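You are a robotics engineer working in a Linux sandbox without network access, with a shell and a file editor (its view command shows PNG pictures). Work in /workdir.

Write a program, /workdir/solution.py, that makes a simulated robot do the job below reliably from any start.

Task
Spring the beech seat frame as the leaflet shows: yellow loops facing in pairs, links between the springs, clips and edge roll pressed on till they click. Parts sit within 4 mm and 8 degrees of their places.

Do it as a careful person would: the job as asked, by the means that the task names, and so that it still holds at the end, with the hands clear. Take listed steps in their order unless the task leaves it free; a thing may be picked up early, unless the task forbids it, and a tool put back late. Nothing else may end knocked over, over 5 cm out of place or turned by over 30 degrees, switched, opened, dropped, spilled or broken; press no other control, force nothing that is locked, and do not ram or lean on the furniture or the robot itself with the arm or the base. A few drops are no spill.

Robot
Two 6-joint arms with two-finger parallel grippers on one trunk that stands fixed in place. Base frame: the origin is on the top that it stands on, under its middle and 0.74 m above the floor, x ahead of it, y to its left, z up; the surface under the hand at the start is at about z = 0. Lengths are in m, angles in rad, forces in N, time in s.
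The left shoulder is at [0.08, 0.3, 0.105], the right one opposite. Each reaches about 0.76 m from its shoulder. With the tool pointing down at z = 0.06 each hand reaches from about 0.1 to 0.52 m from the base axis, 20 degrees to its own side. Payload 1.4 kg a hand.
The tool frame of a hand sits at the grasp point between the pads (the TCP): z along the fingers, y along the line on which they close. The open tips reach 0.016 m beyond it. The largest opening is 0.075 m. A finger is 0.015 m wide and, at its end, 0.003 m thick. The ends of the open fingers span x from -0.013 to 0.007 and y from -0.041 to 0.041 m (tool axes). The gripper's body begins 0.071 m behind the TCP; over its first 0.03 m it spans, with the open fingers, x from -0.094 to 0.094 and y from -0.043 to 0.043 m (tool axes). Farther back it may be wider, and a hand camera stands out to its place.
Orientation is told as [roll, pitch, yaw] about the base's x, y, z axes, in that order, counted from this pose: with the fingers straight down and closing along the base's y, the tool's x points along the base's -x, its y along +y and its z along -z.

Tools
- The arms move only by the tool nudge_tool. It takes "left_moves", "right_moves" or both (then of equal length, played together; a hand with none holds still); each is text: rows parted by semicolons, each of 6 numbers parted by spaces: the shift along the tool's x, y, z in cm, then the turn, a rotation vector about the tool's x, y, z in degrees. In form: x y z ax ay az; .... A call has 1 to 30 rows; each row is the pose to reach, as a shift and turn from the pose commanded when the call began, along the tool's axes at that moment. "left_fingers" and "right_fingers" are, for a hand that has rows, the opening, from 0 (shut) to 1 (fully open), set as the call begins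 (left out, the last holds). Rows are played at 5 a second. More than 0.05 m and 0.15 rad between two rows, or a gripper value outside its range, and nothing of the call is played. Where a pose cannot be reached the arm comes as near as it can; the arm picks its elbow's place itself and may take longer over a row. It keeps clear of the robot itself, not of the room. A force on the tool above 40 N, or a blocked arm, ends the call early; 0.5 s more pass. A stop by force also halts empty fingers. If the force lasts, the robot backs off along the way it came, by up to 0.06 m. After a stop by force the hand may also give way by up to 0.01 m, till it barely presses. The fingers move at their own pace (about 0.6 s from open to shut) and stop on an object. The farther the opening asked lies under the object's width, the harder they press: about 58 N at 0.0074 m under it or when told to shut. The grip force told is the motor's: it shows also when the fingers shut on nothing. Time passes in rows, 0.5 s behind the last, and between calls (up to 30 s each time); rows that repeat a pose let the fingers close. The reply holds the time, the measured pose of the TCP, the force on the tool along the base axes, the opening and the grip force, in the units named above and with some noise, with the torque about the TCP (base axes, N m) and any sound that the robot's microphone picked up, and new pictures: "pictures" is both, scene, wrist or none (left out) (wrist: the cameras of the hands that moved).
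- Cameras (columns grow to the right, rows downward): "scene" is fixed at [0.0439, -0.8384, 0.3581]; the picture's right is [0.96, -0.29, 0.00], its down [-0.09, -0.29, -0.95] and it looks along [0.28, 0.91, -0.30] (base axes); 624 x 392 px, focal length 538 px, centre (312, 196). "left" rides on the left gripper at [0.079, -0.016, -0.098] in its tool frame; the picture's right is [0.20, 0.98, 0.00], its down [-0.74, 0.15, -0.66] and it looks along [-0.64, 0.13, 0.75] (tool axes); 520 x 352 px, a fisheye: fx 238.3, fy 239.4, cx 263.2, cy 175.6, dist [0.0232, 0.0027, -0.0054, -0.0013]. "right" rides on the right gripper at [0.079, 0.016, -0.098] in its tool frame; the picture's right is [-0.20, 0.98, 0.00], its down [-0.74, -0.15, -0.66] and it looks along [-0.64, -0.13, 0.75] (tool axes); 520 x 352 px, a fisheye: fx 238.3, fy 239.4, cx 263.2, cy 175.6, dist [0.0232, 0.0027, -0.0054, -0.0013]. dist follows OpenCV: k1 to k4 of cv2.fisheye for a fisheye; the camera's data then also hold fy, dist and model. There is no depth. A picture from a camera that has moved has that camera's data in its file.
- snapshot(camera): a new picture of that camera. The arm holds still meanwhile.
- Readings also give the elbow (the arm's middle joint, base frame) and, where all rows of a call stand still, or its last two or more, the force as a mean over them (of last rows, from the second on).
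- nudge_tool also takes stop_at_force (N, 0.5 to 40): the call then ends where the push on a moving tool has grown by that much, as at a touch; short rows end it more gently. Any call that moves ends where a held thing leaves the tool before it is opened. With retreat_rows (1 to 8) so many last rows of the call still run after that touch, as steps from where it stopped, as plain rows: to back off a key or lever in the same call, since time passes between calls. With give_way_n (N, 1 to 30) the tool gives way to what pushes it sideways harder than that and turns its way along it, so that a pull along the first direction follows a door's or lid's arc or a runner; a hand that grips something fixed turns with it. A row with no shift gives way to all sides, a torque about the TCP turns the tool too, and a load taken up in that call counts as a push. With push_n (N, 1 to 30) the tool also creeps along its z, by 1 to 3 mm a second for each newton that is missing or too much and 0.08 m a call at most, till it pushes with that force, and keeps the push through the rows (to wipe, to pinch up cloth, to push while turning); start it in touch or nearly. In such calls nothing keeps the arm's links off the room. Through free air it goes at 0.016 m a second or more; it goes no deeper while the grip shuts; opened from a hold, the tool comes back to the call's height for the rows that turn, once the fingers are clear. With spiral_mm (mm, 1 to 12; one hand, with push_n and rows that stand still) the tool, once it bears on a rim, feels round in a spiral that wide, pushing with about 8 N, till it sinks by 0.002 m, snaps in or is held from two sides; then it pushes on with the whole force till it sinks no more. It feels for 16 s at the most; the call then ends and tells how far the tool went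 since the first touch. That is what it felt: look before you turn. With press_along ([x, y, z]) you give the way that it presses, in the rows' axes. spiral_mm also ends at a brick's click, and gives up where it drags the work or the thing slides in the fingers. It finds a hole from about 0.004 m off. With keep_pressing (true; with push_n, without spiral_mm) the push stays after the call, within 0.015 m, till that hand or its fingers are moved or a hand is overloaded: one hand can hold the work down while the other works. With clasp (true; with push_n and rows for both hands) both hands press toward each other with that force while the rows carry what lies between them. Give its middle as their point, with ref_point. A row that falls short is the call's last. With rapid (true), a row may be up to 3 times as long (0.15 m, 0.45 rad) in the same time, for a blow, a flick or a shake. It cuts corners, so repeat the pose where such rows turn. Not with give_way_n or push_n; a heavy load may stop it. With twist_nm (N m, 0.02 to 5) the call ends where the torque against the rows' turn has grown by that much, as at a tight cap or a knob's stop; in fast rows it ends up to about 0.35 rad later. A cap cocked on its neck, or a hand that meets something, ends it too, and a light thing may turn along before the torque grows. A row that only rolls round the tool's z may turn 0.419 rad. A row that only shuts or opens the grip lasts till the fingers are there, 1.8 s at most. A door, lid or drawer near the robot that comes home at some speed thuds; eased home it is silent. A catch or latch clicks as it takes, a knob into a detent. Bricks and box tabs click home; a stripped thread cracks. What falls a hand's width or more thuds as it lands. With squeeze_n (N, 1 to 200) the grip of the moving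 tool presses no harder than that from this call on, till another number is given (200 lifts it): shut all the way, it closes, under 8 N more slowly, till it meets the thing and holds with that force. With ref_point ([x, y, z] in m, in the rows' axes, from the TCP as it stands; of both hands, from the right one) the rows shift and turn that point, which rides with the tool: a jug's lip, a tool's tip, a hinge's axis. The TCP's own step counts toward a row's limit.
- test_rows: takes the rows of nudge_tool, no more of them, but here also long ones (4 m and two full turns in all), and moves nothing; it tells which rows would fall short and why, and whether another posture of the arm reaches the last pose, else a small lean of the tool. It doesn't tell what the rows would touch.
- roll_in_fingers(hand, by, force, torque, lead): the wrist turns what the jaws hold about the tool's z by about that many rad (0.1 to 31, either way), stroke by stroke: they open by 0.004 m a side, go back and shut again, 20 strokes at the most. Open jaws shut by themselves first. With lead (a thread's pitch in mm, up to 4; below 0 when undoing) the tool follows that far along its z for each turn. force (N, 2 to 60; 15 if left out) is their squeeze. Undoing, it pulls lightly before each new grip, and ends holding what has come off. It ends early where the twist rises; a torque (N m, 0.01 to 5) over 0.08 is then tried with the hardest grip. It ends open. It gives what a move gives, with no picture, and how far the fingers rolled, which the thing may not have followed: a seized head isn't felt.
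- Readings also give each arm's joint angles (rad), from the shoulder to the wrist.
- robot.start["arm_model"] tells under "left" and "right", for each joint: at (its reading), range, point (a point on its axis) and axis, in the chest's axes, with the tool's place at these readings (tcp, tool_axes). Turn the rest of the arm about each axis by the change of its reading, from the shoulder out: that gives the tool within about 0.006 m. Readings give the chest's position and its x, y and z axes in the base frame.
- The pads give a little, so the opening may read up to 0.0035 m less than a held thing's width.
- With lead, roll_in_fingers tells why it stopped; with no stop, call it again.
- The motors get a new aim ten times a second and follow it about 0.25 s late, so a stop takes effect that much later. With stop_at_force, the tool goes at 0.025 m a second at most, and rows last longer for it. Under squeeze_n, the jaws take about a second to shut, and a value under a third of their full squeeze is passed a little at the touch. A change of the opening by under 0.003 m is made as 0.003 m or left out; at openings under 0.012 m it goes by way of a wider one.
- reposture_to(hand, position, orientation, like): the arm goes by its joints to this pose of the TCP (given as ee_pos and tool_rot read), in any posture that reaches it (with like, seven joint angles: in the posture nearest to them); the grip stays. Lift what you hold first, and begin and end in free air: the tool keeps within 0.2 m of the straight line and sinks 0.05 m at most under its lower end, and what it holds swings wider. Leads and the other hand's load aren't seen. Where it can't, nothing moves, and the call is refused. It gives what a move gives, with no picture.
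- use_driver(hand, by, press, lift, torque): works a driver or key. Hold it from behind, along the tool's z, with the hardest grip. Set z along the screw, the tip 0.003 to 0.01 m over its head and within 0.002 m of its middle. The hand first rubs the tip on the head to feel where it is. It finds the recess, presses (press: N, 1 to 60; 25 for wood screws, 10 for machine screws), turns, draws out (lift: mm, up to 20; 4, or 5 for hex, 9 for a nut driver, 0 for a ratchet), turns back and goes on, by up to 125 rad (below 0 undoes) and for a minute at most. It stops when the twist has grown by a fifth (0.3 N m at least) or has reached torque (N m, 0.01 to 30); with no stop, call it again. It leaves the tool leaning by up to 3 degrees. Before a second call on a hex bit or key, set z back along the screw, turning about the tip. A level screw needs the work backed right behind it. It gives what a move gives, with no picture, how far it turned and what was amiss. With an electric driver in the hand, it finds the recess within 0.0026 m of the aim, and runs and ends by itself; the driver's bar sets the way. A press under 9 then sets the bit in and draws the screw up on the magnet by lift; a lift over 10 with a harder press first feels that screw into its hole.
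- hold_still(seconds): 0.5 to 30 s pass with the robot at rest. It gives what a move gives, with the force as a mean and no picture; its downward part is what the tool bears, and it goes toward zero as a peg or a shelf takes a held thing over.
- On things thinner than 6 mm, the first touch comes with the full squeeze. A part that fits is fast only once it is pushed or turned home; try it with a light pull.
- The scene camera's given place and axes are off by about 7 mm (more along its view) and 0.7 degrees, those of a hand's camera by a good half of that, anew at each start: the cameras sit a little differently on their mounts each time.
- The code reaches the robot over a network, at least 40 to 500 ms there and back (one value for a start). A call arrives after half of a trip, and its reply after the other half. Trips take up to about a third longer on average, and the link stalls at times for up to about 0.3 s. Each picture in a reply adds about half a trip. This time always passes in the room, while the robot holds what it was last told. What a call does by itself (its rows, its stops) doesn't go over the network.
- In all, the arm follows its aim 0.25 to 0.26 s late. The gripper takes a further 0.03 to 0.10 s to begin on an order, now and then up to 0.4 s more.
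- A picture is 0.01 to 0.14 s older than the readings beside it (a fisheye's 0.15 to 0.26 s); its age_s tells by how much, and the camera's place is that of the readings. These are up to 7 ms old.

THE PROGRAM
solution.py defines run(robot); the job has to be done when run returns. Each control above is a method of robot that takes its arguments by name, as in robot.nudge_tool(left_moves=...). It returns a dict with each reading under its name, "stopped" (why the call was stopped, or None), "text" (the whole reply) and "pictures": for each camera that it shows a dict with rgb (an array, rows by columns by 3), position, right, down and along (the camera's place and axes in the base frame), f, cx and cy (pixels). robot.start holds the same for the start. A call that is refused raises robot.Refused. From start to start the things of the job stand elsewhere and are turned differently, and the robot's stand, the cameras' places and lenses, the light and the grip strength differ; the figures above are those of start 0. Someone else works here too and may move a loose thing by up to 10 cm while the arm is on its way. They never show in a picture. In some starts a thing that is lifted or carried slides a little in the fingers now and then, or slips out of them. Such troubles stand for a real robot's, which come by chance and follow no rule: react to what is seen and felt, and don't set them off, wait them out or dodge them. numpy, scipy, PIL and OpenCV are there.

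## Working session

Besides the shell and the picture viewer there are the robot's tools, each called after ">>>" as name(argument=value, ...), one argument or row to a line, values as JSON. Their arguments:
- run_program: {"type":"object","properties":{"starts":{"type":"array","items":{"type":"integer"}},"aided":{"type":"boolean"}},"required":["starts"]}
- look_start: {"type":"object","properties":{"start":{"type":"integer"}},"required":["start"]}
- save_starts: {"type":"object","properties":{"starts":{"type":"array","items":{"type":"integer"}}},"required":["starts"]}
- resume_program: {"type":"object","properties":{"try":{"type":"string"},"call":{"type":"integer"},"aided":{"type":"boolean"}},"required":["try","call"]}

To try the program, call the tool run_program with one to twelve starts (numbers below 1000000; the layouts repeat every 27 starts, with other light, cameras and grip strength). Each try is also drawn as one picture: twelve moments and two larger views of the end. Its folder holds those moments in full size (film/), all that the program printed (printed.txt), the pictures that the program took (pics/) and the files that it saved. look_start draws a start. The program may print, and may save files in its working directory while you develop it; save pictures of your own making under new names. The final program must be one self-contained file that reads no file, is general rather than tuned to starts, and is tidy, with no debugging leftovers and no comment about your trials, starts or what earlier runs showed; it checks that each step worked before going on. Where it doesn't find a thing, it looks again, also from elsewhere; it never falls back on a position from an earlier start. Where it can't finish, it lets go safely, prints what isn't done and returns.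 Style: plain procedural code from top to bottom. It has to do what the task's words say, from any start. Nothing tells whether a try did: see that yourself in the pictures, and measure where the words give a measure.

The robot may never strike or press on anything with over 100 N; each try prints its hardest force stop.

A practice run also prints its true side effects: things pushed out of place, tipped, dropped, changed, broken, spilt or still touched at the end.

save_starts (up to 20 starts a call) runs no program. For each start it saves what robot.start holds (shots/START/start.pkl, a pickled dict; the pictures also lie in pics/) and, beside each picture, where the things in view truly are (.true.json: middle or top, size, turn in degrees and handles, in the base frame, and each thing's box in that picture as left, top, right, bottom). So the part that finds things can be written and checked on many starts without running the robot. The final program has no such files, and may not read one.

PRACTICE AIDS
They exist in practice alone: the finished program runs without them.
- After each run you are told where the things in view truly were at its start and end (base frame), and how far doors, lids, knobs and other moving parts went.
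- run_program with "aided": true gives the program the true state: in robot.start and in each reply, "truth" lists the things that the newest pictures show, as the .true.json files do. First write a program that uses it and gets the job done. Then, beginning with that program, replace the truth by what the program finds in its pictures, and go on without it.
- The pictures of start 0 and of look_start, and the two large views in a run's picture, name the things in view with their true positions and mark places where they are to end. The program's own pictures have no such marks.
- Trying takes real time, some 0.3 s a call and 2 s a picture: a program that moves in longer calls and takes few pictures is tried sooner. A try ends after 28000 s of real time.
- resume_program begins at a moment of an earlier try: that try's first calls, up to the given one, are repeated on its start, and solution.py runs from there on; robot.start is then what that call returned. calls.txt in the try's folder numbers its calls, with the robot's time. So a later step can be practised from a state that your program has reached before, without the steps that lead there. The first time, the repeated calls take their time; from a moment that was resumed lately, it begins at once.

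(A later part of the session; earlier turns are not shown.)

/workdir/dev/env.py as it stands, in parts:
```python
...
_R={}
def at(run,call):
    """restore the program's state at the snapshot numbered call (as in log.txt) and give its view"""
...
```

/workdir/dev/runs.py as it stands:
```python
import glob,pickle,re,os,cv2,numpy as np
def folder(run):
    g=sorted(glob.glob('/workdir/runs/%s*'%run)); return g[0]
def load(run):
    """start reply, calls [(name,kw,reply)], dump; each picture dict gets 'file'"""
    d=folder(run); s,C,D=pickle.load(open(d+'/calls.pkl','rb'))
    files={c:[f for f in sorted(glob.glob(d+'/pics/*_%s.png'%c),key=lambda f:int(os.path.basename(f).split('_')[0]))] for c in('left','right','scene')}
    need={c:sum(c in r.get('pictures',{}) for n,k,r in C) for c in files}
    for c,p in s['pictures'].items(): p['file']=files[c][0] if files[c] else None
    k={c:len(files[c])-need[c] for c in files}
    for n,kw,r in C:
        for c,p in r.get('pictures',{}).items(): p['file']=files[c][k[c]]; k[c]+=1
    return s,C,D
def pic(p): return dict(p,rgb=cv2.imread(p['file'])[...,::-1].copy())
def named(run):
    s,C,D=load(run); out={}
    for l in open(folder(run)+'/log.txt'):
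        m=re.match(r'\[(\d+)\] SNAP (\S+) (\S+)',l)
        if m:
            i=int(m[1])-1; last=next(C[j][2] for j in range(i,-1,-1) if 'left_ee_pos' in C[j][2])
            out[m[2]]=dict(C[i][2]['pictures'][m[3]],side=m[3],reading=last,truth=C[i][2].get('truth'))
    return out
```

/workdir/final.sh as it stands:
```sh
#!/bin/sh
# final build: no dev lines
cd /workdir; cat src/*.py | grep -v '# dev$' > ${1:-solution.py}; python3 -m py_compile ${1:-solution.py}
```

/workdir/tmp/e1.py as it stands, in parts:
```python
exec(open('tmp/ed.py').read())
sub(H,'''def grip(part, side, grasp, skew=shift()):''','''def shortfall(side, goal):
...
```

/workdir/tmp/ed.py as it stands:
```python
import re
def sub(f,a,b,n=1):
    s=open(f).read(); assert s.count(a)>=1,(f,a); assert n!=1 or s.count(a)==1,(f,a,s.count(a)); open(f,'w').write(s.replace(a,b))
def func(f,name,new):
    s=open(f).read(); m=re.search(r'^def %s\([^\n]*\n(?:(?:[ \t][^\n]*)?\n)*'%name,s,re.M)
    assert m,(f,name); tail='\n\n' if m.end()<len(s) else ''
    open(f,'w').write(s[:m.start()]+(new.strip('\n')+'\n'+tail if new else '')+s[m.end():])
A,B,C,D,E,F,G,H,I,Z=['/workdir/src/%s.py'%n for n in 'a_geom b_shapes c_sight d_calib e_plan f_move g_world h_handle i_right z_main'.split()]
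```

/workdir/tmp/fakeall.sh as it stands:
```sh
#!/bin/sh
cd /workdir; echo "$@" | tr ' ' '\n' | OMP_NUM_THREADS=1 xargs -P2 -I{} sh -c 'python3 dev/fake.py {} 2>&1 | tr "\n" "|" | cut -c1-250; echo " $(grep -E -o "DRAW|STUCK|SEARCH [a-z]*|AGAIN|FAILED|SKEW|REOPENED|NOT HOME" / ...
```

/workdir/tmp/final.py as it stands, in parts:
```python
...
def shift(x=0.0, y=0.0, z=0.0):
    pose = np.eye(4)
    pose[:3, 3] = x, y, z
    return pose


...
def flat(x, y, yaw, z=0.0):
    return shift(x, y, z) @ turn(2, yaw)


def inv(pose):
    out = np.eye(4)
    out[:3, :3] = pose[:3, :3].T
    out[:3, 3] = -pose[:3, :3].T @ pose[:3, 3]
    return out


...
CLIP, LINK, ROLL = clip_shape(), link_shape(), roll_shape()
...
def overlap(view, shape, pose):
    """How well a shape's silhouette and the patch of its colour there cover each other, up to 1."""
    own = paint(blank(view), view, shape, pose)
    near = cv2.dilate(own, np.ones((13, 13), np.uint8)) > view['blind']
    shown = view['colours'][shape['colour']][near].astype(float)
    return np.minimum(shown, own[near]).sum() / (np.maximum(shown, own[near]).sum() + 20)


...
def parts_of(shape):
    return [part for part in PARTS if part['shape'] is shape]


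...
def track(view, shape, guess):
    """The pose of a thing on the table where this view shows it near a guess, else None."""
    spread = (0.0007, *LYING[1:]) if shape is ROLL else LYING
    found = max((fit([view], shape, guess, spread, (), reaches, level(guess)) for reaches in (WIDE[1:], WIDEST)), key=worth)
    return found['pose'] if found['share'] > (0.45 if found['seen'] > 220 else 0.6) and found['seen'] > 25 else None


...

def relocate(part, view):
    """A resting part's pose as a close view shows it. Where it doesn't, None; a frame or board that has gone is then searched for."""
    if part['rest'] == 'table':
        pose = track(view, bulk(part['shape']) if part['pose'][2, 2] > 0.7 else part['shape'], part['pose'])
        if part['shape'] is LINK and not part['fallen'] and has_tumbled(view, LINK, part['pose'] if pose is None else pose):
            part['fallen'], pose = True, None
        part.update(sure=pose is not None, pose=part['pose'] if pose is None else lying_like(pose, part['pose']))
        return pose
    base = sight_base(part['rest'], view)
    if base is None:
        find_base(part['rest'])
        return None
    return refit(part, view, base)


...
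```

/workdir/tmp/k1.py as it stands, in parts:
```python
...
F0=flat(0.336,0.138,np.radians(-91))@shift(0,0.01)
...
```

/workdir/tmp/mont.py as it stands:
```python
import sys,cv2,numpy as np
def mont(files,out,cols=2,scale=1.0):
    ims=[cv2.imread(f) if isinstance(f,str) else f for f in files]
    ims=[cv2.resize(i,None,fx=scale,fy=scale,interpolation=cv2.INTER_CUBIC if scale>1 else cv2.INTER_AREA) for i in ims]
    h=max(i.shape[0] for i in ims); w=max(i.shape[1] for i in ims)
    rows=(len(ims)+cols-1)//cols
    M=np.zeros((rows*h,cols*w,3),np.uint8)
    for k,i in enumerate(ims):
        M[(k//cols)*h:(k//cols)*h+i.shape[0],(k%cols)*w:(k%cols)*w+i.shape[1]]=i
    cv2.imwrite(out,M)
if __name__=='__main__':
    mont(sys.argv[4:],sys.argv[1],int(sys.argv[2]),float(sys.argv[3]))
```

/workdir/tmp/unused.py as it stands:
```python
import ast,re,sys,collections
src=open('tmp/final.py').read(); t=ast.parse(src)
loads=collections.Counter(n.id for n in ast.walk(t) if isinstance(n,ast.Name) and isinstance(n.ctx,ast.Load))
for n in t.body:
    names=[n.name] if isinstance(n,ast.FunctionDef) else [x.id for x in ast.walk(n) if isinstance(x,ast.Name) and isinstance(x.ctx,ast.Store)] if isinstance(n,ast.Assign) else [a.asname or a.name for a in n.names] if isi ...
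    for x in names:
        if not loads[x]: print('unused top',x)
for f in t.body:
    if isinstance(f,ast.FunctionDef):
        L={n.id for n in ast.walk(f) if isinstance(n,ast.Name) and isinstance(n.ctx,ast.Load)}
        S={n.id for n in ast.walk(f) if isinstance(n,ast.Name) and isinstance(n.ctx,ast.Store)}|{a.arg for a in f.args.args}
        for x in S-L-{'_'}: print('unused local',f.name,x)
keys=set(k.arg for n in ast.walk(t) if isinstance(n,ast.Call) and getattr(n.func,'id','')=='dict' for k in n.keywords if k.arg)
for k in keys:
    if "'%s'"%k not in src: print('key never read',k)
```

```bash
cd /workdir && cat > tmp/k2.py <<'EOF'
exec(open('/workdir/dev/env.py').read())
import re
log=lambda *a:None
def scores(v,pose):
    return np.array([overlap(v,ROLL,pose@shift(x)) for x in (0,-0.08,-0.05,-0.025,0.025,0.05,0.08)])
for run in sys.argv[1:]:
    for l in open(f'/workdir/runs/{run}/log.txt'):
        m=re.match(r'\[(\d+)\] track edge roll ',l)
        if not m: continue
        v=at(run,int(m[1])); part=parts_of(ROLL)[0]
        if part['rest']!='table': continue
        pose=track(v,ROLL,part['pose'])
        if pose is None: print(run,'none'); continue
        s=scores(v,pose)
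        out=[]
        for x in (-0.085,-0.04,0.04,0.085):
            p=track(v,ROLL,part['pose']@shift(x))
            out.append(np.nan if p is None else (lambda t:t[1:].max()-t[0])(scores(v,p)))
        print(run,m[1],s,'gain %.2f'%(s[1:].max()-s[0]),'if moved',np.array(out),flush=True)
    _R.clear()
EOF
(python3 tmp/k2.py $(ls runs | grep -E '^(060|054)') > tmp/k2a.txt 2>&1 &  python3 tmp/k2.py $(ls runs | grep -E '^(056|055)') > tmp/k2b.txt 2>&1; wait); cat tmp/k2a.txt tmp/k2b.txt
```

```text
054_start199 377 [0.96 0.94 0.95 0.95 0.95 0.93 0.89] gain -0.01 if moved [0.02 0.01 0.02  nan]
054_start203 375 [0.97 0.92 0.94 0.95 0.95 0.95 0.95] gain -0.01 if moved [0.06 0.02 0.01 0.02]
054_start204 388 [0.96 0.94 0.94 0.95 0.95 0.93 0.88] gain -0.02 if moved [0.02 0.01 0.02 0.08]
054_start205 433 [0.96 0.94 0.95 0.95 0.95 0.94 0.9 ] gain -0.01 if moved [0.02 0.01 0.02 0.08]
054_start206 380 [0.96 0.89 0.93 0.95 0.95 0.94 0.94] gain -0.01 if moved [ nan 0.01 0.01 0.02]
054_start207 350 [0.96 0.94 0.94 0.95 0.94 0.93 0.88] gain -0.02 if moved [0.02 0.01 0.02 0.08]
054_start208 385 [0.96 0.92 0.93 0.95 0.95 0.95 0.94] gain -0.01 if moved [0.06 0.02 0.01 0.02]
054_start209 371 [0.95 0.93 0.94 0.94 0.93 0.92 0.87] gain -0.01 if moved [0.02 0.01 0.03 0.08]
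054_start210 365 [0.97 0.95 0.95 0.95 0.95 0.95 0.91] gain -0.02 if moved [0.02 0.01 0.02 0.06]
054_start211 337 [0.96 0.91 0.93 0.95 0.95 0.94 0.94] gain -0.01 if moved [0.07 0.01 0.01 0.02]
054_start212 369 [0.97 0.92 0.94 0.95 0.95 0.95 0.95] gain -0.01 if moved [0.07 0.02 0.01 0.02]
054_start213 336 [0.95 0.89 0.93 0.93 0.94 0.93 0.93] gain -0.01 if moved [0.05 0.01 0.01 0.02]
060_start237 356 [0.96 0.94 0.94 0.94 0.94 0.94 0.9 ] gain -0.01 if moved [0.02 0.01 0.02 0.05]
060_start238 346 [0.96 0.92 0.93 0.94 0.94 0.94 0.94] gain -0.01 if moved [0.07 0.02 0.01 0.02]
060_start239 358 [0.97 0.95 0.95 0.95 0.95 0.94 0.91] gain -0.01 if moved [0.02 0.01 0.02 0.08]
060_start240 343 [0.96 0.93 0.94 0.94 0.94 0.92 0.89] gain -0.01 if moved [0.02 0.01 0.02 0.07]
060_start241 418 [0.97 0.89 0.94 0.95 0.95 0.95 0.94] gain -0.01 if moved [0.08 0.02 0.01 0.02]
060_start242 368 [0.97 0.89 0.93 0.95 0.95 0.95 0.94] gain -0.02 if moved [0.08 0.02 0.01 0.02]
060_start243 343 [0.97 0.93 0.95 0.96 0.96 0.96 0.95] gain -0.01 if moved [0.07 0.02 0.01 0.02]
060_start243 360 [0.97 0.92 0.94 0.95 0.95 0.95 0.95] gain -0.01 if moved [0.07 0.02 0.01 0.02]
060_start244 400 [0.96 0.9  0.91 0.92 0.96 0.96 0.94] gain -0.00 if moved [0.04 0.04 0.   0.02]
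060_start245 385 [0.96 0.94 0.94 0.95 0.95 0.93 0.91] gain -0.01 if moved [0.02 0.01 0.02 0.07]
060_start246 396 [0.96 0.94 0.95 0.95 0.94 0.93 0.88] gain -0.01 if moved [0.02 0.01 0.02 0.08]
060_start247 436 [0.97 0.9  0.94 0.95 0.95 0.95 0.95] gain -0.01 if moved [0.08 0.02 0.01 0.02]
060_start248 378 [0.96 0.88 0.94 0.95 0.95 0.94 0.94] gain -0.01 if moved [0.08 0.02 0.01 0.02]
055_start214 412 [0.97 0.89 0.94 0.95 0.96 0.95 0.95] gain -0.01 if moved [0.08 0.02 0.01 0.02]
055_start216 337 [0.97 0.94 0.95 0.95 0.95 0.94 0.89] gain -0.01 if moved [0.02 0.01 0.01 0.09]
055_start216 354 [0.96 0.94 0.94 0.95 0.95 0.93 0.88] gain -0.01 if moved [0.02 0.01 0.01  nan]
055_start217 388 [0.96 0.95 0.95 0.96 0.92 0.92 0.9 ] gain -0.00 if moved [0.02 0.   0.04 0.04]
055_start218 404 [0.97 0.95 0.95 0.95 0.95 0.94 0.91] gain -0.01 if moved [0.02 0.01 0.02 0.08]
055_start219 386 [0.96 0.94 0.94 0.95 0.95 0.95 0.91] gain -0.01 if moved [0.02 0.01 0.01 0.05]
055_start220 437 [0.97 0.94 0.95 0.95 0.95 0.94 0.9 ] gain -0.01 if moved [0.02 0.01 0.02 0.08]
055_start221 355 [0.97 0.95 0.95 0.95 0.95 0.94 0.89] gain -0.01 if moved [0.02 0.01 0.01 0.08]
055_start222 390 [0.96 0.88 0.93 0.94 0.94 0.94 0.94] gain -0.01 if moved [0.07 0.02 0.01 0.02]
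055_start222 405 [0.97 0.94 0.95 0.96 0.97 0.96 0.93] gain -0.00 if moved [0.02 0.   0.   0.03]
055_start223 396 [0.96 0.94 0.95 0.95 0.94 0.93 0.89] gain -0.01 if moved [0.02 0.01 0.02 0.08]
055_start224 381 [0.96 0.94 0.94 0.94 0.94 0.93 0.89] gain -0.01 if moved [0.02 0.01 0.02 0.06]
055_start225 346 [0.97 0.92 0.95 0.96 0.96 0.95 0.94] gain -0.01 if moved [0.05 0.01 0.01 0.02]
056_start215 358 [0.97 0.94 0.95 0.95 0.95 0.94 0.91] gain -0.02 if moved [0.02 0.01 0.03 0.07]
056_start226 368 [0.97 0.95 0.95 0.95 0.95 0.94 0.9 ] gain -0.01 if moved [0.02 0.01 0.02  nan]
056_start227 344 [0.97 0.95 0.96 0.96 0.96 0.95 0.9 ] gain -0.01 if moved [0.02 0.01 0.01 0.09]
056_start228 356 [0.97 0.95 0.95 0.95 0.95 0.94 0.9 ] gain -0.01 if moved [0.02 0.01 0.01 0.09]
056_start230 371 [0.96 0.92 0.93 0.95 0.95 0.95 0.94] gain -0.01 if moved [0.07 0.02 0.01 0.03]
056_start231 396 [0.97 0.9  0.94 0.95 0.95 0.95 0.95] gain -0.01 if moved [0.08 0.02 0.01 0.02]
056_start232 428 [0.97 0.95 0.95 0.96 0.96 0.94 0.93] gain -0.01 if moved [0.02 0.01 0.02 0.05]
056_start233 385 [0.96 0.94 0.95 0.95 0.95 0.93 0.9 ] gain -0.01 if moved [0.02 0.01 0.02 0.08]
056_start234 351 [0.95 0.93 0.93 0.94 0.94 0.92 0.87] gain -0.01 if moved [0.02 0.01 0.02  nan]
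056_start235 372 [0.96 0.88 0.92 0.94 0.94 0.94 0.93] gain -0.02 if moved [0.07 0.02 0.01 0.02]
056_start236 400 [0.96 0.9  0.93 0.94 0.95 0.94 0.94] gain -0.01 if moved [0.07 0.03 0.01 0.02]
```

```bash
cd /workdir && python3 - <<'EOF'
exec(open('tmp/ed.py').read())
sub(G,'''def relocate(part, view):
''','''def moved_lengthwise(view, pose):
    """Whether the roll, which this view shows nearly end on, seems to lie farther along its length than this pose."""
    scores = [overlap(view, ROLL, pose @ shift(x)) for x in (0, -0.025, 0.025, -0.05, 0.05, -0.08, 0.08)]
    return max(scores) > scores[0] + 0.005


def relocate(part, view):
''')
sub(G,'''            part['fallen'], pose = True, None
''','''            part['fallen'], pose = True, None
        if part['shape'] is ROLL and pose is not None and not part['shunned'].any() and moved_lengthwise(view, pose):
            pose = None
''')
EOF
cat > tmp/k3.py <<'EOF'
exec(open('/workdir/dev/env.py').read())
import re, json
from PIL import Image
log=lambda *a:None
hits=np.zeros(5); n=0
for run in sys.argv[1:]:
    for l in open(f'/workdir/runs/{run}/log.txt'):
        m=re.match(r'\[(\d+)\] track edge roll ',l)
        if not m: continue
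        v=at(run,int(m[1])); part=parts_of(ROLL)[0]
        if part['rest']!='table': continue
        p0=part['pose']; n+=1
        for k,x in enumerate((0,-0.085,-0.04,0.04,0.085)):
            part['pose']=p0@shift(x); part['shunned'][:]=0
            hits[k]+=relocate(part,v) is None
    _R.clear()
print(n,'looks; rejected at shifts 0,-85,-40,40,85:',hits)
EOF
(python3 tmp/k3.py $(ls runs | grep -E '^(060|054|050)') 2>&1 | tail -3 &  python3 tmp/k3.py $(ls runs | grep -E '^(056|055|049)') 2>&1 | tail -3; wait)
sed -i "s/^cv2.imwrite.*//" tmp/k1.py; cat >> tmp/k1.py <<'EOF'
    if n=='406_left':
        g=F0@flat(0.2103,-0.0728,np.radians(93.2)); p=track(v,ROLL,g); print('406: tracked',(inv(F0)@p)[:3,3]*1e3,'moved',moved_lengthwise(v,p),'| at true pose',moved_lengthwise(v,f['pose']))
EOF
python3 tmp/k1.py | grep 406
```

```text
    part['pose']=p0@shift(x); part['shunned'][:]=0
                              ~~~~^^^^^^^^^^^
KeyError: 'shunned'
    part['pose']=p0@shift(x); part['shunned'][:]=0
                              ~~~~^^^^^^^^^^^
KeyError: 'shunned'
406_left frame 0.71 363 roll [196.37  10.68   2.77] 92.4 0.88 0.95
406: tracked [199.74 -73.39   2.16] moved True | at true pose False
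```

```bash
cd /workdir && sed -i "s/part\['shunned'\]\[:\]=0/part['shunned']=np.zeros(1)/" tmp/k3.py
(python3 tmp/k3.py $(ls runs | grep -E '^(060|054|050)') 2>&1 | tail -3 &  python3 tmp/k3.py $(ls runs | grep -E '^(056|055|049)') 2>&1 | tail -3; wait)
mkdir -p tmp/src_v18 && cp src/*.py tmp/src_v18/; sh tmp/fakeall.sh 18 3 2>&1 | tail -6 | cut -c1-250; ./final.sh; cp solution.py tmp/final.py; cp solution.py tmp/final_v18.py; awk 'length>135' solution.py; python3 tmp/unused.py; diff tmp/final_v17.py solution.py
```

```text
37 looks; rejected at shifts 0,-85,-40,40,85: [ 0. 37. 37. 35. 37.]
38 looks; rejected at shifts 0,-85,-40,40,85: [ 0. 38. 36. 37. 38.]
layout 18 in place 17 of 17; picks 18 calls 359 pics 90 sim 841 s, cpu 57 s|	 
layout 3 in place 17 of 17; picks 19 calls 370 pics 93 sim 883 s, cpu 59 s|	  1 NOT HOME,
unused top run
1188a1189,1194
> def moved_lengthwise(view, pose):
>     """Whether the roll, which this view shows nearly end on, seems to lie farther along its length than this pose."""
>     scores = [overlap(view, ROLL, pose @ shift(x)) for x in (0, -0.025, 0.025, -0.05, 0.05, -0.08, 0.08)]
>     return max(scores) > scores[0] + 0.005
> 
> 
1194a1201,1202
>         if part['shape'] is ROLL and pose is not None and not part['shunned'].any() and moved_lengthwise(view, pose):
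>             pose = None
```

>>> run_program(
  starts=[261,273,274,275,276,277,278,279,280,281,282,283],
)

```text
start 261: the program ran to its end; ended at 1002 s after 391 calls; force stops 0; side effects: none; picture: runs/063_start261/film.png
truly, at the start (base frame, m): beech seat frame middle [0.336, 0.138, 0.022], turned -91.0 degrees; zigzag spring middle [0.269, 0.482, 0.01], turned -4.0 degrees; zigzag spring middle [0.349, 0.482, 0.01], turned 0.0 degrees; zigzag spring middle [0.433, 0.451, 0.01], turned 0.0 degrees; zigzag spring middle [0.507, 0.444, 0.01], turned -5.0 degrees; spring link middle [0.409, -0.17, 0.01], turned -76.0 degrees; spring link middle [0.567, -0.238, 0.01], turned -82.0 degrees; spring link middle [0.535, -0.105, 0.01], turned 72.0 degrees; spring link middle [0.437, -0.337, 0.01], turned -80.0 degrees; spring clip middle [0.193, -0.172, 0.019], turned -66.0 degrees; spring clip middle [0.212, -0.214, 0.019], turned -66.0 degrees; spring clip middle [0.231, -0.256, 0.019], turned -66.0 degrees; spring clip middle [0.25, -0.298, 0.019], turned -66.0 degrees; spring clip middle [0.245, -0.149, 0.019], turned -66.0 degrees; spring clip middle [0.263, -0.191, 0.019], turned -66.0 degrees; spring clip middle [0.282, -0.233, 0.019], turned -66.0 degrees
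truly, at the end (base frame, m): beech seat frame middle [0.336, 0.138, 0.022], turned -91.0 degrees; zigzag spring middle [0.347, 0.229, 0.038], turned -91.0 degrees; zigzag spring middle [0.346, 0.167, 0.038], turned 89.0 degrees; zigzag spring middle [0.345, 0.108, 0.038], turned -92.0 degrees; zigzag spring middle [0.345, 0.047, 0.038], turned 89.0 degrees; spring link middle [0.346, 0.079, 0.048], turned 89.0 degrees; spring link middle [0.32, 0.138, 0.048], turned -91.0 degrees; spring link middle [0.372, 0.139, 0.048], turned 89.0 degrees; spring link middle [0.347, 0.199, 0.048], turned 88.0 degrees; spring clip middle [0.237, 0.232, 0.031], turned -90.0 degrees; spring clip middle [0.456, 0.105, 0.031], turned -91.0 degrees; spring clip middle [0.236, 0.17, 0.031], turned 89.0 degrees; spring clip middle [0.235, 0.108, 0.031], turned 89.0 degrees; spring clip middle [0.457, 0.229, 0.031], turned -91.0 degrees; spring clip middle [0.456, 0.167, 0.031], turned -91.0 degrees; spring clip middle [0.455, 0.043, 0.031], turned -90.0 degrees

start 273: the program ran to its end; ended at 1138 s after 412 calls; force stops 0; side effects: none; picture: runs/063_start273/film.png
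truly, at the start (base frame, m): beech seat frame middle [0.345, 0.027, 0.022], turned -91.0 degrees; zigzag spring middle [0.153, 0.339, 0.01], turned 0.0 degrees; zigzag spring middle [0.299, 0.374, 0.01], turned 12.0 degrees; zigzag spring middle [0.397, 0.348, 0.01], turned -5.0 degrees; zigzag spring middle [0.498, 0.416, 0.01], turned 8.0 degrees; spring link middle [0.367, -0.301, 0.01], turned 156.0 degrees; spring link middle [0.555, -0.373, 0.01], turned -88.0 degrees; spring link middle [0.596, -0.237, 0.01], turned -85.0 degrees; spring link middle [0.493, -0.283, 0.01], turned -68.0 degrees; spring clip middle [0.208, -0.269, 0.019], turned -111.0 degrees; spring clip middle [0.192, -0.312, 0.019], turned -111.0 degrees; spring clip middle [0.176, -0.355, 0.019], turned -111.0 degrees; spring clip middle [0.159, -0.398, 0.019], turned -111.0 degrees; spring clip middle [0.261, -0.289, 0.019], turned -111.0 degrees; spring clip middle [0.244, -0.332, 0.019], turned -111.0 degrees; spring clip middle [0.228, -0.375, 0.019], turned -111.0 degrees
truly, at the end (base frame, m): beech seat frame middle [0.344, 0.027, 0.022], turned -90.0 degrees; zigzag spring middle [0.353, 0.058, 0.038], turned 89.0 degrees; zigzag spring middle [0.353, -0.004, 0.038], turned -91.0 degrees; zigzag spring middle [0.354, 0.118, 0.038], turned -90.0 degrees; zigzag spring middle [0.354, -0.066, 0.038], turned 90.0 degrees; spring link middle [0.353, 0.089, 0.048], turned -90.0 degrees; spring link middle [0.328, 0.027, 0.048], turned 90.0 degrees; spring link middle [0.378, 0.026, 0.048], turned -90.0 degrees; spring link middle [0.353, -0.034, 0.048], turned 90.0 degrees; spring clip middle [0.465, 0.119, 0.031], turned -91.0 degrees; spring clip middle [0.244, -0.003, 0.031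], turned 90.0 degrees; spring clip middle [0.244, 0.059, 0.031], turned 90.0 degrees; spring clip middle [0.245, 0.121, 0.031], turned 89.0 degrees; spring clip middle [0.465, 0.057, 0.031], turned -90.0 degrees; spring clip middle [0.464, -0.005, 0.031], turned -91.0 degrees; spring clip middle [0.464, -0.067, 0.031], turned -91.0 degrees

start 274: the program ran to its end; ended at 1217 s after 457 calls; force stops 0; side effects: none; picture: runs/063_start274/film.png
truly, at the start (base frame, m): beech seat frame middle [0.393, 0.124, 0.022], turned -3.0 degrees; zigzag spring middle [0.252, 0.439, 0.01], turned -7.0 degrees; zigzag spring middle [0.339, 0.417, 0.01], turned -4.0 degrees; zigzag spring middle [0.421, 0.419, 0.01], turned -2.0 degrees; zigzag spring middle [0.588, 0.502, 0.01], turned 13.0 degrees; spring link middle [0.416, -0.241, 0.01], turned -54.0 degrees; spring link middle [0.399, -0.354, 0.01], turned -122.0 degrees; spring link middle [0.618, -0.207, 0.01], turned 148.0 degrees; spring link middle [0.547, -0.286, 0.01], turned -77.0 degrees; spring clip middle [0.195, -0.245, 0.019], turned -71.0 degrees; spring clip middle [0.21, -0.288, 0.019], turned -71.0 degrees; spring clip middle [0.225, -0.332, 0.019], turned -71.0 degrees; spring clip middle [0.24, -0.375, 0.019], turned -71.0 degrees; spring clip middle [0.248, -0.226, 0.019], turned -71.0 degrees; spring clip middle [0.263, -0.27, 0.019], turned -71.0 degrees; spring clip middle [0.278, -0.313, 0.019], turned -71.0 degrees
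truly, at the end (base frame, m): beech seat frame middle [0.393, 0.124, 0.022], turned -3.0 degrees; zigzag spring middle [0.423, 0.133, 0.038], turned -3.0 degrees; zigzag spring middle [0.303, 0.138, 0.038], turned -3.0 degrees; zigzag spring middle [0.364, 0.136, 0.038], turned 177.0 degrees; zigzag spring middle [0.486, 0.13, 0.038], turned 177.0 degrees; spring link middle [0.454, 0.131, 0.048], turned 177.0 degrees; spring link middle [0.334, 0.137, 0.048], turned 177.0 degrees; spring link middle [0.391, 0.112, 0.048], turned 177.0 degrees; spring link middle [0.396, 0.158, 0.048], turned -2.0 degrees; spring clip middle [0.368, 0.246, 0.031], turned -3.0 degrees; spring clip middle [0.43, 0.243, 0.031], turned -3.0 degrees; spring clip middle [0.481, 0.02, 0.031], turned -3.0 degrees; spring clip middle [0.295, 0.029, 0.031], turned -3.0 degrees; spring clip middle [0.492, 0.24, 0.031], turned -3.0 degrees; spring clip middle [0.306, 0.249, 0.031], turned -3.0 degrees; spring clip middle [0.419, 0.023, 0.031], turned -3.0 degrees

start 275: the program ran to its end; ended at 1048 s after 398 calls; force stops 0; side effects: none; picture: runs/063_start275/film.png
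truly, at the start (base frame, m): beech seat frame middle [0.396, 0.119, 0.022], turned -95.0 degrees; zigzag spring middle [0.163, 0.387, 0.01], turned 178.0 degrees; zigzag spring middle [0.325, 0.493, 0.01], turned -17.0 degrees; zigzag spring middle [0.419, 0.465, 0.01], turned 0.0 degrees; zigzag spring middle [0.519, 0.465, 0.01], turned 10.0 degrees; spring link middle [0.45, -0.188, 0.01], turned -77.0 degrees; spring link middle [0.437, -0.274, 0.01], turned -94.0 degrees; spring link middle [0.507, -0.198, 0.01], turned -78.0 degrees; spring link middle [0.578, -0.213, 0.01], turned 3.0 degrees; spring clip middle [0.307, -0.161, 0.019], turned -128.0 degrees; spring clip middle [0.279, -0.197, 0.019], turned -128.0 degrees; spring clip middle [0.25, -0.233, 0.019], turned -128.0 degrees; spring clip middle [0.222, -0.269, 0.019], turned -128.0 degrees; spring clip middle [0.351, -0.196, 0.019], turned -128.0 degrees; spring clip middle [0.323, -0.232, 0.019], turned -128.0 degrees; spring clip middle [0.294, -0.268, 0.019], turned -128.0 degrees
truly, at the end (base frame, m): beech seat frame middle [0.396, 0.119, 0.022], turned -95.0 degrees; zigzag spring middle [0.399, 0.025, 0.038], turned 85.0 degrees; zigzag spring middle [0.403, 0.087, 0.038], turned -94.0 degrees; zigzag spring middle [0.413, 0.21, 0.038], turned -94.0 degrees; zigzag spring middle [0.408, 0.147, 0.038], turned 85.0 degrees; spring link middle [0.43, 0.116, 0.048], turned -95.0 degrees; spring link middle [0.41, 0.179, 0.048], turned -95.0 degrees; spring link middle [0.381, 0.119, 0.048], turned -95.0 degrees; spring link middle [0.401, 0.057, 0.048], turned 85.0 degrees; spring clip middle [0.518, 0.14, 0.031], turned -95.0 degrees; spring clip middle [0.513, 0.078, 0.031], turned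 -95.0 degrees; spring clip middle [0.523, 0.202, 0.031], turned -95.0 degrees; spring clip middle [0.298, 0.158, 0.031], turned 85.0 degrees; spring clip middle [0.303, 0.219, 0.031], turned -95.0 degrees; spring clip middle [0.293, 0.096, 0.031], turned 85.0 degrees; spring clip middle [0.508, 0.016, 0.031], turned -95.0 degrees

start 276: the program ran to its end; ended at 1225 s after 419 calls; force stops 0; side effects: none; picture: runs/063_start276/film.png
truly, at the start (base frame, m): beech seat frame middle [0.286, 0.267, 0.022], turned -88.0 degrees; zigzag spring middle [0.167, 0.593, 0.01], turned 12.0 degrees; zigzag spring middle [0.268, 0.588, 0.01], turned 7.0 degrees; zigzag spring middle [0.36, 0.574, 0.01], turned 3.0 degrees; zigzag spring middle [0.444, 0.567, 0.01], turned -1.0 degrees; spring link middle [0.346, -0.059, 0.01], turned -113.0 degrees; spring link middle [0.336, -0.204, 0.01], turned -102.0 degrees; spring link middle [0.563, -0.067, 0.01], turned 40.0 degrees; spring link middle [0.44, -0.122, 0.01], turned -133.0 degrees; spring clip middle [0.19, -0.049, 0.019], turned -113.0 degrees; spring clip middle [0.172, -0.091, 0.019], turned -113.0 degrees; spring clip middle [0.154, -0.133, 0.019], turned -113.0 degrees; spring clip middle [0.136, -0.176, 0.019], turned -113.0 degrees; spring clip middle [0.242, -0.071, 0.019], turned -113.0 degrees; spring clip middle [0.223, -0.113, 0.019], turned -113.0 degrees; spring clip middle [0.205, -0.156, 0.019], turned -113.0 degrees
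truly, at the end (base frame, m): beech seat frame middle [0.315, 0.236, 0.022], turned -94.0 degrees; zigzag spring middle [0.333, 0.325, 0.038], turned -94.0 degrees; zigzag spring middle [0.321, 0.205, 0.038], turned -94.0 degrees; zigzag spring middle [0.317, 0.143, 0.038], turned 86.0 degrees; zigzag spring middle [0.327, 0.266, 0.038], turned 86.0 degrees; spring link middle [0.33, 0.296, 0.048], turned 85.0 degrees; spring link middle [0.318, 0.174, 0.048], turned -93.0 degrees; spring link middle [0.299, 0.238, 0.048], turned 86.0 degrees; spring link middle [0.349, 0.234, 0.048], turned 86.0 degrees; spring clip middle [0.222, 0.335, 0.031], turned 86.0 degrees; spring clip middle [0.209, 0.15, 0.031], turned -94.0 degrees; spring clip middle [0.428, 0.134, 0.031], turned -94.0 degrees; spring clip middle [0.213, 0.212, 0.031], turned -94.0 degrees; spring clip middle [0.442, 0.32, 0.031], turned -94.0 degrees; spring clip middle [0.437, 0.258, 0.031], turned -94.0 degrees; spring clip middle [0.433, 0.196, 0.031], turned -94.0 degrees

start 277: the program ran to its end; ended at 1090 s after 416 calls; force stops 0; side effects: none; picture: runs/063_start277/film.png
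truly, at the start (base frame, m): beech seat frame middle [0.367, 0.252, 0.022], turned -93.0 degrees; zigzag spring middle [0.209, 0.589, 0.01], turned 5.0 degrees; zigzag spring middle [0.319, 0.564, 0.01], turned -20.0 degrees; zigzag spring middle [0.432, 0.594, 0.01], turned 2.0 degrees; zigzag spring middle [0.6, 0.654, 0.01], turned 14.0 degrees; spring link middle [0.359, -0.099, 0.01], turned -75.0 degrees; spring link middle [0.531, -0.188, 0.01], turned -94.0 degrees; spring link middle [0.563, -0.05, 0.01], turned 132.0 degrees; spring link middle [0.427, -0.223, 0.01], turned -48.0 degrees; spring clip middle [0.18, -0.079, 0.019], turned -64.0 degrees; spring clip middle [0.2, -0.121, 0.019], turned -64.0 degrees; spring clip middle [0.22, -0.162, 0.019], turned -64.0 degrees; spring clip middle [0.24, -0.203, 0.019], turned -64.0 degrees; spring clip middle [0.231, -0.055, 0.019], turned -64.0 degrees; spring clip middle [0.251, -0.096, 0.019], turned -64.0 degrees; spring clip middle [0.271, -0.138, 0.019], turned -64.0 degrees
truly, at the end (base frame, m): beech seat frame middle [0.367, 0.252, 0.022], turned -93.0 degrees; zigzag spring middle [0.383, 0.345, 0.038], turned -94.0 degrees; zigzag spring middle [0.374, 0.222, 0.038], turned -94.0 degrees; zigzag spring middle [0.379, 0.283, 0.038], turned 86.0 degrees; zigzag spring middle [0.37, 0.16, 0.038], turned 87.0 degrees; spring link middle [0.381, 0.314, 0.048], turned 87.0 degrees; spring link middle [0.373, 0.191, 0.048], turned -95.0 degrees; spring link middle [0.353, 0.255, 0.048], turned 86.0 degrees; spring link middle [0.402, 0.251, 0.048], turned -93.0 degrees; spring clip middle [0.489, 0.276, 0.031], turned 87.0 degrees; spring clip middle [0.485, 0.214, 0.031], turned 87.0 degrees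; spring clip middle [0.269, 0.289, 0.031], turned 87.0 degrees; spring clip middle [0.482, 0.152, 0.031], turned -94.0 degrees; spring clip middle [0.493, 0.338, 0.031], turned 87.0 degrees; spring clip middle [0.265, 0.228, 0.031], turned 87.0 degrees; spring clip middle [0.273, 0.351, 0.031], turned 87.0 degrees

start 278: the program ran to its end; ended at 1063 s after 401 calls; force stops 0; side effects: none; picture: runs/063_start278/film.png
truly, at the start (base frame, m): beech seat frame middle [0.308, 0.037, 0.022], turned -84.0 degrees; zigzag spring middle [0.238, 0.393, 0.01], turned 15.0 degrees; zigzag spring middle [0.344, 0.386, 0.01], turned 3.0 degrees; zigzag spring middle [0.419, 0.365, 0.01], turned 0.0 degrees; zigzag spring middle [0.523, 0.351, 0.01], turned -7.0 degrees; spring link middle [0.446, -0.305, 0.01], turned -97.0 degrees; spring link middle [0.375, -0.411, 0.01], turned 108.0 degrees; spring link middle [0.397, -0.289, 0.01], turned -112.0 degrees; spring link middle [0.519, -0.388, 0.01], turned -77.0 degrees; spring clip middle [0.213, -0.276, 0.019], turned -116.0 degrees; spring clip middle [0.193, -0.317, 0.019], turned -116.0 degrees; spring clip middle [0.172, -0.358, 0.019], turned -116.0 degrees; spring clip middle [0.152, -0.4, 0.019], turned -116.0 degrees; spring clip middle [0.263, -0.301, 0.019], turned -116.0 degrees; spring clip middle [0.243, -0.342, 0.019], turned -116.0 degrees; spring clip middle [0.223, -0.383, 0.019], turned -116.0 degrees
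truly, at the end (base frame, m): beech seat frame middle [0.308, 0.037, 0.022], turned -84.0 degrees; zigzag spring middle [0.314, 0.069, 0.038], turned 96.0 degrees; zigzag spring middle [0.308, 0.13, 0.038], turned -84.0 degrees; zigzag spring middle [0.321, 0.009, 0.038], turned -84.0 degrees; zigzag spring middle [0.328, -0.054, 0.038], turned 96.0 degrees; spring link middle [0.293, 0.035, 0.048], turned 96.0 degrees; spring link middle [0.311, 0.101, 0.048], turned -84.0 degrees; spring link middle [0.324, -0.022, 0.048], turned -84.0 degrees; spring link middle [0.342, 0.042, 0.048], turned 96.0 degrees; spring clip middle [0.431, 0.019, 0.031], turned -85.0 degrees; spring clip middle [0.218, -0.066, 0.031], turned -84.0 degrees; spring clip middle [0.417, 0.142, 0.031], turned 97.0 degrees; spring clip middle [0.437, -0.043, 0.031], turned -84.0 degrees; spring clip middle [0.205, 0.057, 0.031], turned -84.0 degrees; spring clip middle [0.424, 0.081, 0.031], turned -84.0 degrees; spring clip middle [0.211, -0.004, 0.031], turned -84.0 degrees

start 279: the program ran to its end; ended at 929 s after 383 calls; force stops 0; side effects: none; picture: runs/063_start279/film.png
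truly, at the start (base frame, m): beech seat frame middle [0.39, -0.184, 0.022], turned 95.0 degrees; zigzag spring middle [0.141, 0.053, 0.01], turned 24.0 degrees; zigzag spring middle [0.269, 0.174, 0.01], turned 0.0 degrees; zigzag spring middle [0.337, 0.129, 0.01], turned 0.0 degrees; zigzag spring middle [0.449, 0.168, 0.01], turned 16.0 degrees; spring link middle [0.402, -0.487, 0.01], turned -118.0 degrees; spring link middle [0.4, -0.632, 0.01], turned -80.0 degrees; spring link middle [0.479, -0.486, 0.01], turned -85.0 degrees; spring link middle [0.553, -0.509, 0.01], turned -60.0 degrees; spring clip middle [0.279, -0.474, 0.019], turned -117.0 degrees; spring clip middle [0.258, -0.515, 0.019], turned -117.0 degrees; spring clip middle [0.237, -0.556, 0.019], turned -117.0 degrees; spring clip middle [0.216, -0.597, 0.019], turned -117.0 degrees; spring clip middle [0.329, -0.499, 0.019], turned -117.0 degrees; spring clip middle [0.308, -0.54, 0.019], turned -117.0 degrees; spring clip middle [0.287, -0.581, 0.019], turned -117.0 degrees
truly, at the end (base frame, m): beech seat frame middle [0.381, -0.185, 0.022], turned 93.0 degrees; zigzag spring middle [0.374, -0.215, 0.038], turned -87.0 degrees; zigzag spring middle [0.376, -0.277, 0.038], turned 93.0 degrees; zigzag spring middle [0.371, -0.155, 0.038], turned 93.0 degrees; zigzag spring middle [0.368, -0.094, 0.038], turned -87.0 degrees; spring link middle [0.375, -0.246, 0.048], turned 92.0 degrees; spring link middle [0.369, -0.124, 0.048], turned 93.0 degrees; spring link middle [0.349, -0.187, 0.048], turned 93.0 degrees; spring link middle [0.398, -0.184, 0.048], turned 93.0 degrees; spring clip middle [0.263, -0.223, 0.031], turned -87.0 degrees; spring clip middle [0.266, -0.285, 0.031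], turned -87.0 degrees; spring clip middle [0.483, -0.211, 0.031], turned -87.0 degrees; spring clip middle [0.476, -0.087, 0.031], turned -87.0 degrees; spring clip middle [0.48, -0.149, 0.031], turned -87.0 degrees; edge roll middle [0.517, -0.178, 0.045], turned -87.0 degrees; clip block middle [0.273, -0.548, 0.01], turned -117.0 degrees

start 280: the program ran to its end; ended at 1015 s after 390 calls; force stops 0; side effects: none; picture: runs/063_start280/film.png
truly, at the start (base frame, m): beech seat frame middle [0.384, 0.225, 0.022], turned -85.0 degrees; zigzag spring middle [0.146, 0.545, 0.01], turned 29.0 degrees; zigzag spring middle [0.301, 0.598, 0.01], turned -2.0 degrees; zigzag spring middle [0.395, 0.576, 0.01], turned 11.0 degrees; zigzag spring middle [0.545, 0.567, 0.01], turned 163.0 degrees; spring link middle [0.416, -0.053, 0.01], turned -107.0 degrees; spring link middle [0.444, -0.195, 0.01], turned -68.0 degrees; spring link middle [0.526, -0.047, 0.01], turned -112.0 degrees; spring link middle [0.606, -0.175, 0.01], turned -65.0 degrees; spring clip middle [0.258, -0.094, 0.019], turned -80.0 degrees; spring clip middle [0.266, -0.14, 0.019], turned -80.0 degrees; spring clip middle [0.274, -0.185, 0.019], turned -80.0 degrees; spring clip middle [0.281, -0.23, 0.019], turned -80.0 degrees; spring clip middle [0.313, -0.085, 0.019], turned -80.0 degrees; spring clip middle [0.321, -0.13, 0.019], turned -80.0 degrees; spring clip middle [0.329, -0.176, 0.019], turned -80.0 degrees
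truly, at the end (base frame, m): beech seat frame middle [0.384, 0.225, 0.022], turned -85.0 degrees; zigzag spring middle [0.386, 0.318, 0.038], turned -85.0 degrees; zigzag spring middle [0.397, 0.195, 0.038], turned -85.0 degrees; zigzag spring middle [0.392, 0.256, 0.038], turned 95.0 degrees; zigzag spring middle [0.402, 0.135, 0.038], turned 95.0 degrees; spring link middle [0.39, 0.287, 0.048], turned -84.0 degrees; spring link middle [0.419, 0.228, 0.048], turned -85.0 degrees; spring link middle [0.398, 0.166, 0.048], turned -85.0 degrees; spring link middle [0.37, 0.224, 0.048], turned 94.0 degrees; spring clip middle [0.496, 0.329, 0.031], turned -85.0 degrees; spring clip middle [0.282, 0.248, 0.031], turned -85.0 degrees; spring clip middle [0.507, 0.205, 0.031], turned -85.0 degrees; spring clip middle [0.287, 0.186, 0.031], turned -85.0 degrees; spring clip middle [0.501, 0.267, 0.031], turned -85.0 degrees; spring clip middle [0.276, 0.309, 0.031], turned 95.0 degrees; spring clip middle [0.512, 0.143, 0.031], turned -85.0 degrees

start 281: the program ran to its end; ended at 906 s after 363 calls; force stops 0; side effects: none; picture: runs/063_start281/film.png
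truly, at the start (base frame, m): beech seat frame middle [0.32, 0.029, 0.022], turned 82.0 degrees; zigzag spring middle [0.259, 0.396, 0.01], turned -6.0 degrees; zigzag spring middle [0.332, 0.361, 0.01], turned 0.0 degrees; zigzag spring middle [0.405, 0.337, 0.01], turned 4.0 degrees; zigzag spring middle [0.5, 0.362, 0.01], turned 4.0 degrees; spring link middle [0.352, -0.304, 0.01], turned -113.0 degrees; spring link middle [0.559, -0.319, 0.01], turned -77.0 degrees; spring link middle [0.55, -0.175, 0.01], turned -99.0 degrees; spring link middle [0.468, -0.337, 0.01], turned -124.0 degrees; spring clip middle [0.205, -0.294, 0.019], turned -95.0 degrees; spring clip middle [0.201, -0.34, 0.019], turned -95.0 degrees; spring clip middle [0.198, -0.386, 0.019], turned -95.0 degrees; spring clip middle [0.194, -0.431, 0.019], turned -95.0 degrees; spring clip middle [0.261, -0.298, 0.019], turned -95.0 degrees; spring clip middle [0.257, -0.344, 0.019], turned -95.0 degrees; spring clip middle [0.254, -0.39, 0.019], turned -95.0 degrees
truly, at the end (base frame, m): beech seat frame middle [0.32, 0.029, 0.022], turned 82.0 degrees; zigzag spring middle [0.315, 0.06, 0.038], turned 83.0 degrees; zigzag spring middle [0.323, 0.122, 0.038], turned -97.0 degrees; zigzag spring middle [0.298, -0.062, 0.038], turned 82.0 degrees; zigzag spring middle [0.307, -0.001, 0.038], turned -97.0 degrees; spring link middle [0.301, -0.03, 0.048], turned -98.0 degrees; spring link middle [0.334, 0.027, 0.048], turned -97.0 degrees; spring link middle [0.287, 0.033, 0.048], turned -97.0 degrees; spring link middle [0.319, 0.092, 0.048], turned -98.0 degrees; spring clip middle [0.213, 0.137, 0.031], turned -98.0 degrees; spring clip middle [0.205, 0.075, 0.031], turned 82.0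 degrees; spring clip middle [0.432, 0.107, 0.031], turned 82.0 degrees; spring clip middle [0.415, -0.015, 0.031], turned -98.0 degrees; spring clip middle [0.189, -0.048, 0.031], turned -98.0 degrees; spring clip middle [0.197, 0.014, 0.031], turned 82.0 degrees; spring clip middle [0.424, 0.046, 0.031], turned -98.0 degrees

start 282: the program ran to its end; ended at 1066 s after 375 calls; force stops 0; side effects: none; picture: runs/063_start282/film.png
truly, at the start (base frame, m): beech seat frame middle [0.317, 0.186, 0.022], turned -80.0 degrees; zigzag spring middle [0.217, 0.534, 0.01], turned 11.0 degrees; zigzag spring middle [0.319, 0.554, 0.01], turned 9.0 degrees; zigzag spring middle [0.419, 0.509, 0.01], turned -1.0 degrees; zigzag spring middle [0.574, 0.513, 0.01], turned 37.0 degrees; spring link middle [0.533, -0.107, 0.01], turned -81.0 degrees; spring link middle [0.387, -0.237, 0.01], turned -117.0 degrees; spring link middle [0.397, -0.146, 0.01], turned -63.0 degrees; spring link middle [0.514, -0.229, 0.01], turned -118.0 degrees; spring clip middle [0.248, -0.104, 0.019], turned -118.0 degrees; spring clip middle [0.226, -0.145, 0.019], turned -118.0 degrees; spring clip middle [0.297, -0.13, 0.019], turned -118.0 degrees; spring clip middle [0.275, -0.171, 0.019], turned -118.0 degrees; spring clip middle [0.254, -0.212, 0.019], turned -118.0 degrees; spring clip middle [0.232, -0.252, 0.019], turned -118.0 degrees; edge roll middle [0.333, -0.034, 0.013], turned 0.0 degrees
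truly, at the end (base frame, m): beech seat frame middle [0.317, 0.186, 0.022], turned -80.0 degrees; zigzag spring middle [0.31, 0.28, 0.038], turned -80.0 degrees; zigzag spring middle [0.331, 0.158, 0.038], turned -80.0 degrees; zigzag spring middle [0.32, 0.217, 0.038], turned 101.0 degrees; zigzag spring middle [0.343, 0.097, 0.038], turned 100.0 degrees; spring link middle [0.301, 0.183, 0.048], turned -81.0 degrees; spring link middle [0.336, 0.128, 0.048], turned -79.0 degrees; spring link middle [0.315, 0.248, 0.048], turned -81.0 degrees; spring link middle [0.349, 0.192, 0.048], turned -80.0 degrees; spring clip middle [0.201, 0.26, 0.031], turned -80.0 degrees; spring clip middle [0.418, 0.299, 0.031], turned -79.0 degrees; spring clip middle [0.451, 0.116, 0.031], turned -80.0 degrees; spring clip middle [0.429, 0.238, 0.031], turned -80.0 degrees; spring clip middle [0.212, 0.199, 0.031], turned -80.0 degrees; spring clip middle [0.44, 0.177, 0.031], turned -80.0 degrees; spring clip middle [0.234, 0.077, 0.031], turned -80.0 degrees

start 283: the program ran to its end; ended at 1195 s after 466 calls; force stops 0; side effects: none; picture: runs/063_start283/film.png
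truly, at the start (base frame, m): beech seat frame middle [0.39, 0.144, 0.022], turned -87.0 degrees; zigzag spring middle [0.243, 0.443, 0.01], turned -11.0 degrees; zigzag spring middle [0.347, 0.491, 0.01], turned 5.0 degrees; zigzag spring middle [0.425, 0.509, 0.01], turned 1.0 degrees; zigzag spring middle [0.51, 0.475, 0.01], turned -5.0 degrees; spring link middle [0.413, -0.193, 0.01], turned -86.0 degrees; spring link middle [0.551, -0.275, 0.01], turned -107.0 degrees; spring link middle [0.591, -0.144, 0.01], turned -117.0 degrees; spring link middle [0.459, -0.329, 0.01], turned 88.0 degrees; spring clip middle [0.3, -0.201, 0.019], turned -97.0 degrees; spring clip middle [0.294, -0.246, 0.019], turned -97.0 degrees; spring clip middle [0.289, -0.292, 0.019], turned -97.0 degrees; spring clip middle [0.283, -0.338, 0.019], turned -97.0 degrees; spring clip middle [0.356, -0.207, 0.019], turned -97.0 degrees; spring clip middle [0.35, -0.253, 0.019], turned -97.0 degrees; spring clip middle [0.345, -0.299, 0.019], turned -97.0 degrees
truly, at the end (base frame, m): beech seat frame middle [0.39, 0.144, 0.022], turned -87.0 degrees; zigzag spring middle [0.398, 0.173, 0.038], turned 93.0 degrees; zigzag spring middle [0.394, 0.237, 0.038], turned -87.0 degrees; zigzag spring middle [0.402, 0.114, 0.038], turned -86.0 degrees; zigzag spring middle [0.405, 0.051, 0.038], turned 94.0 degrees; spring link middle [0.403, 0.082, 0.048], turned -87.0 degrees; spring link middle [0.396, 0.205, 0.048], turned 93.0 degrees; spring link middle [0.425, 0.146, 0.048], turned -86.0 degrees; spring link middle [0.375, 0.142, 0.048], turned -87.0 degrees; spring clip middle [0.512, 0.12, 0.031], turned -87.0 degrees; spring clip middle [0.508, 0.182, 0.031], turned -86.0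 degrees; spring clip middle [0.292, 0.107, 0.031], turned -86.0 degrees; spring clip middle [0.296, 0.045, 0.031], turned -86.0 degrees; spring clip middle [0.504, 0.244, 0.031], turned -86.0 degrees; spring clip middle [0.284, 0.231, 0.031], turned -86.0 degrees; spring clip middle [0.288, 0.169, 0.031], turned 93.0 degrees
```

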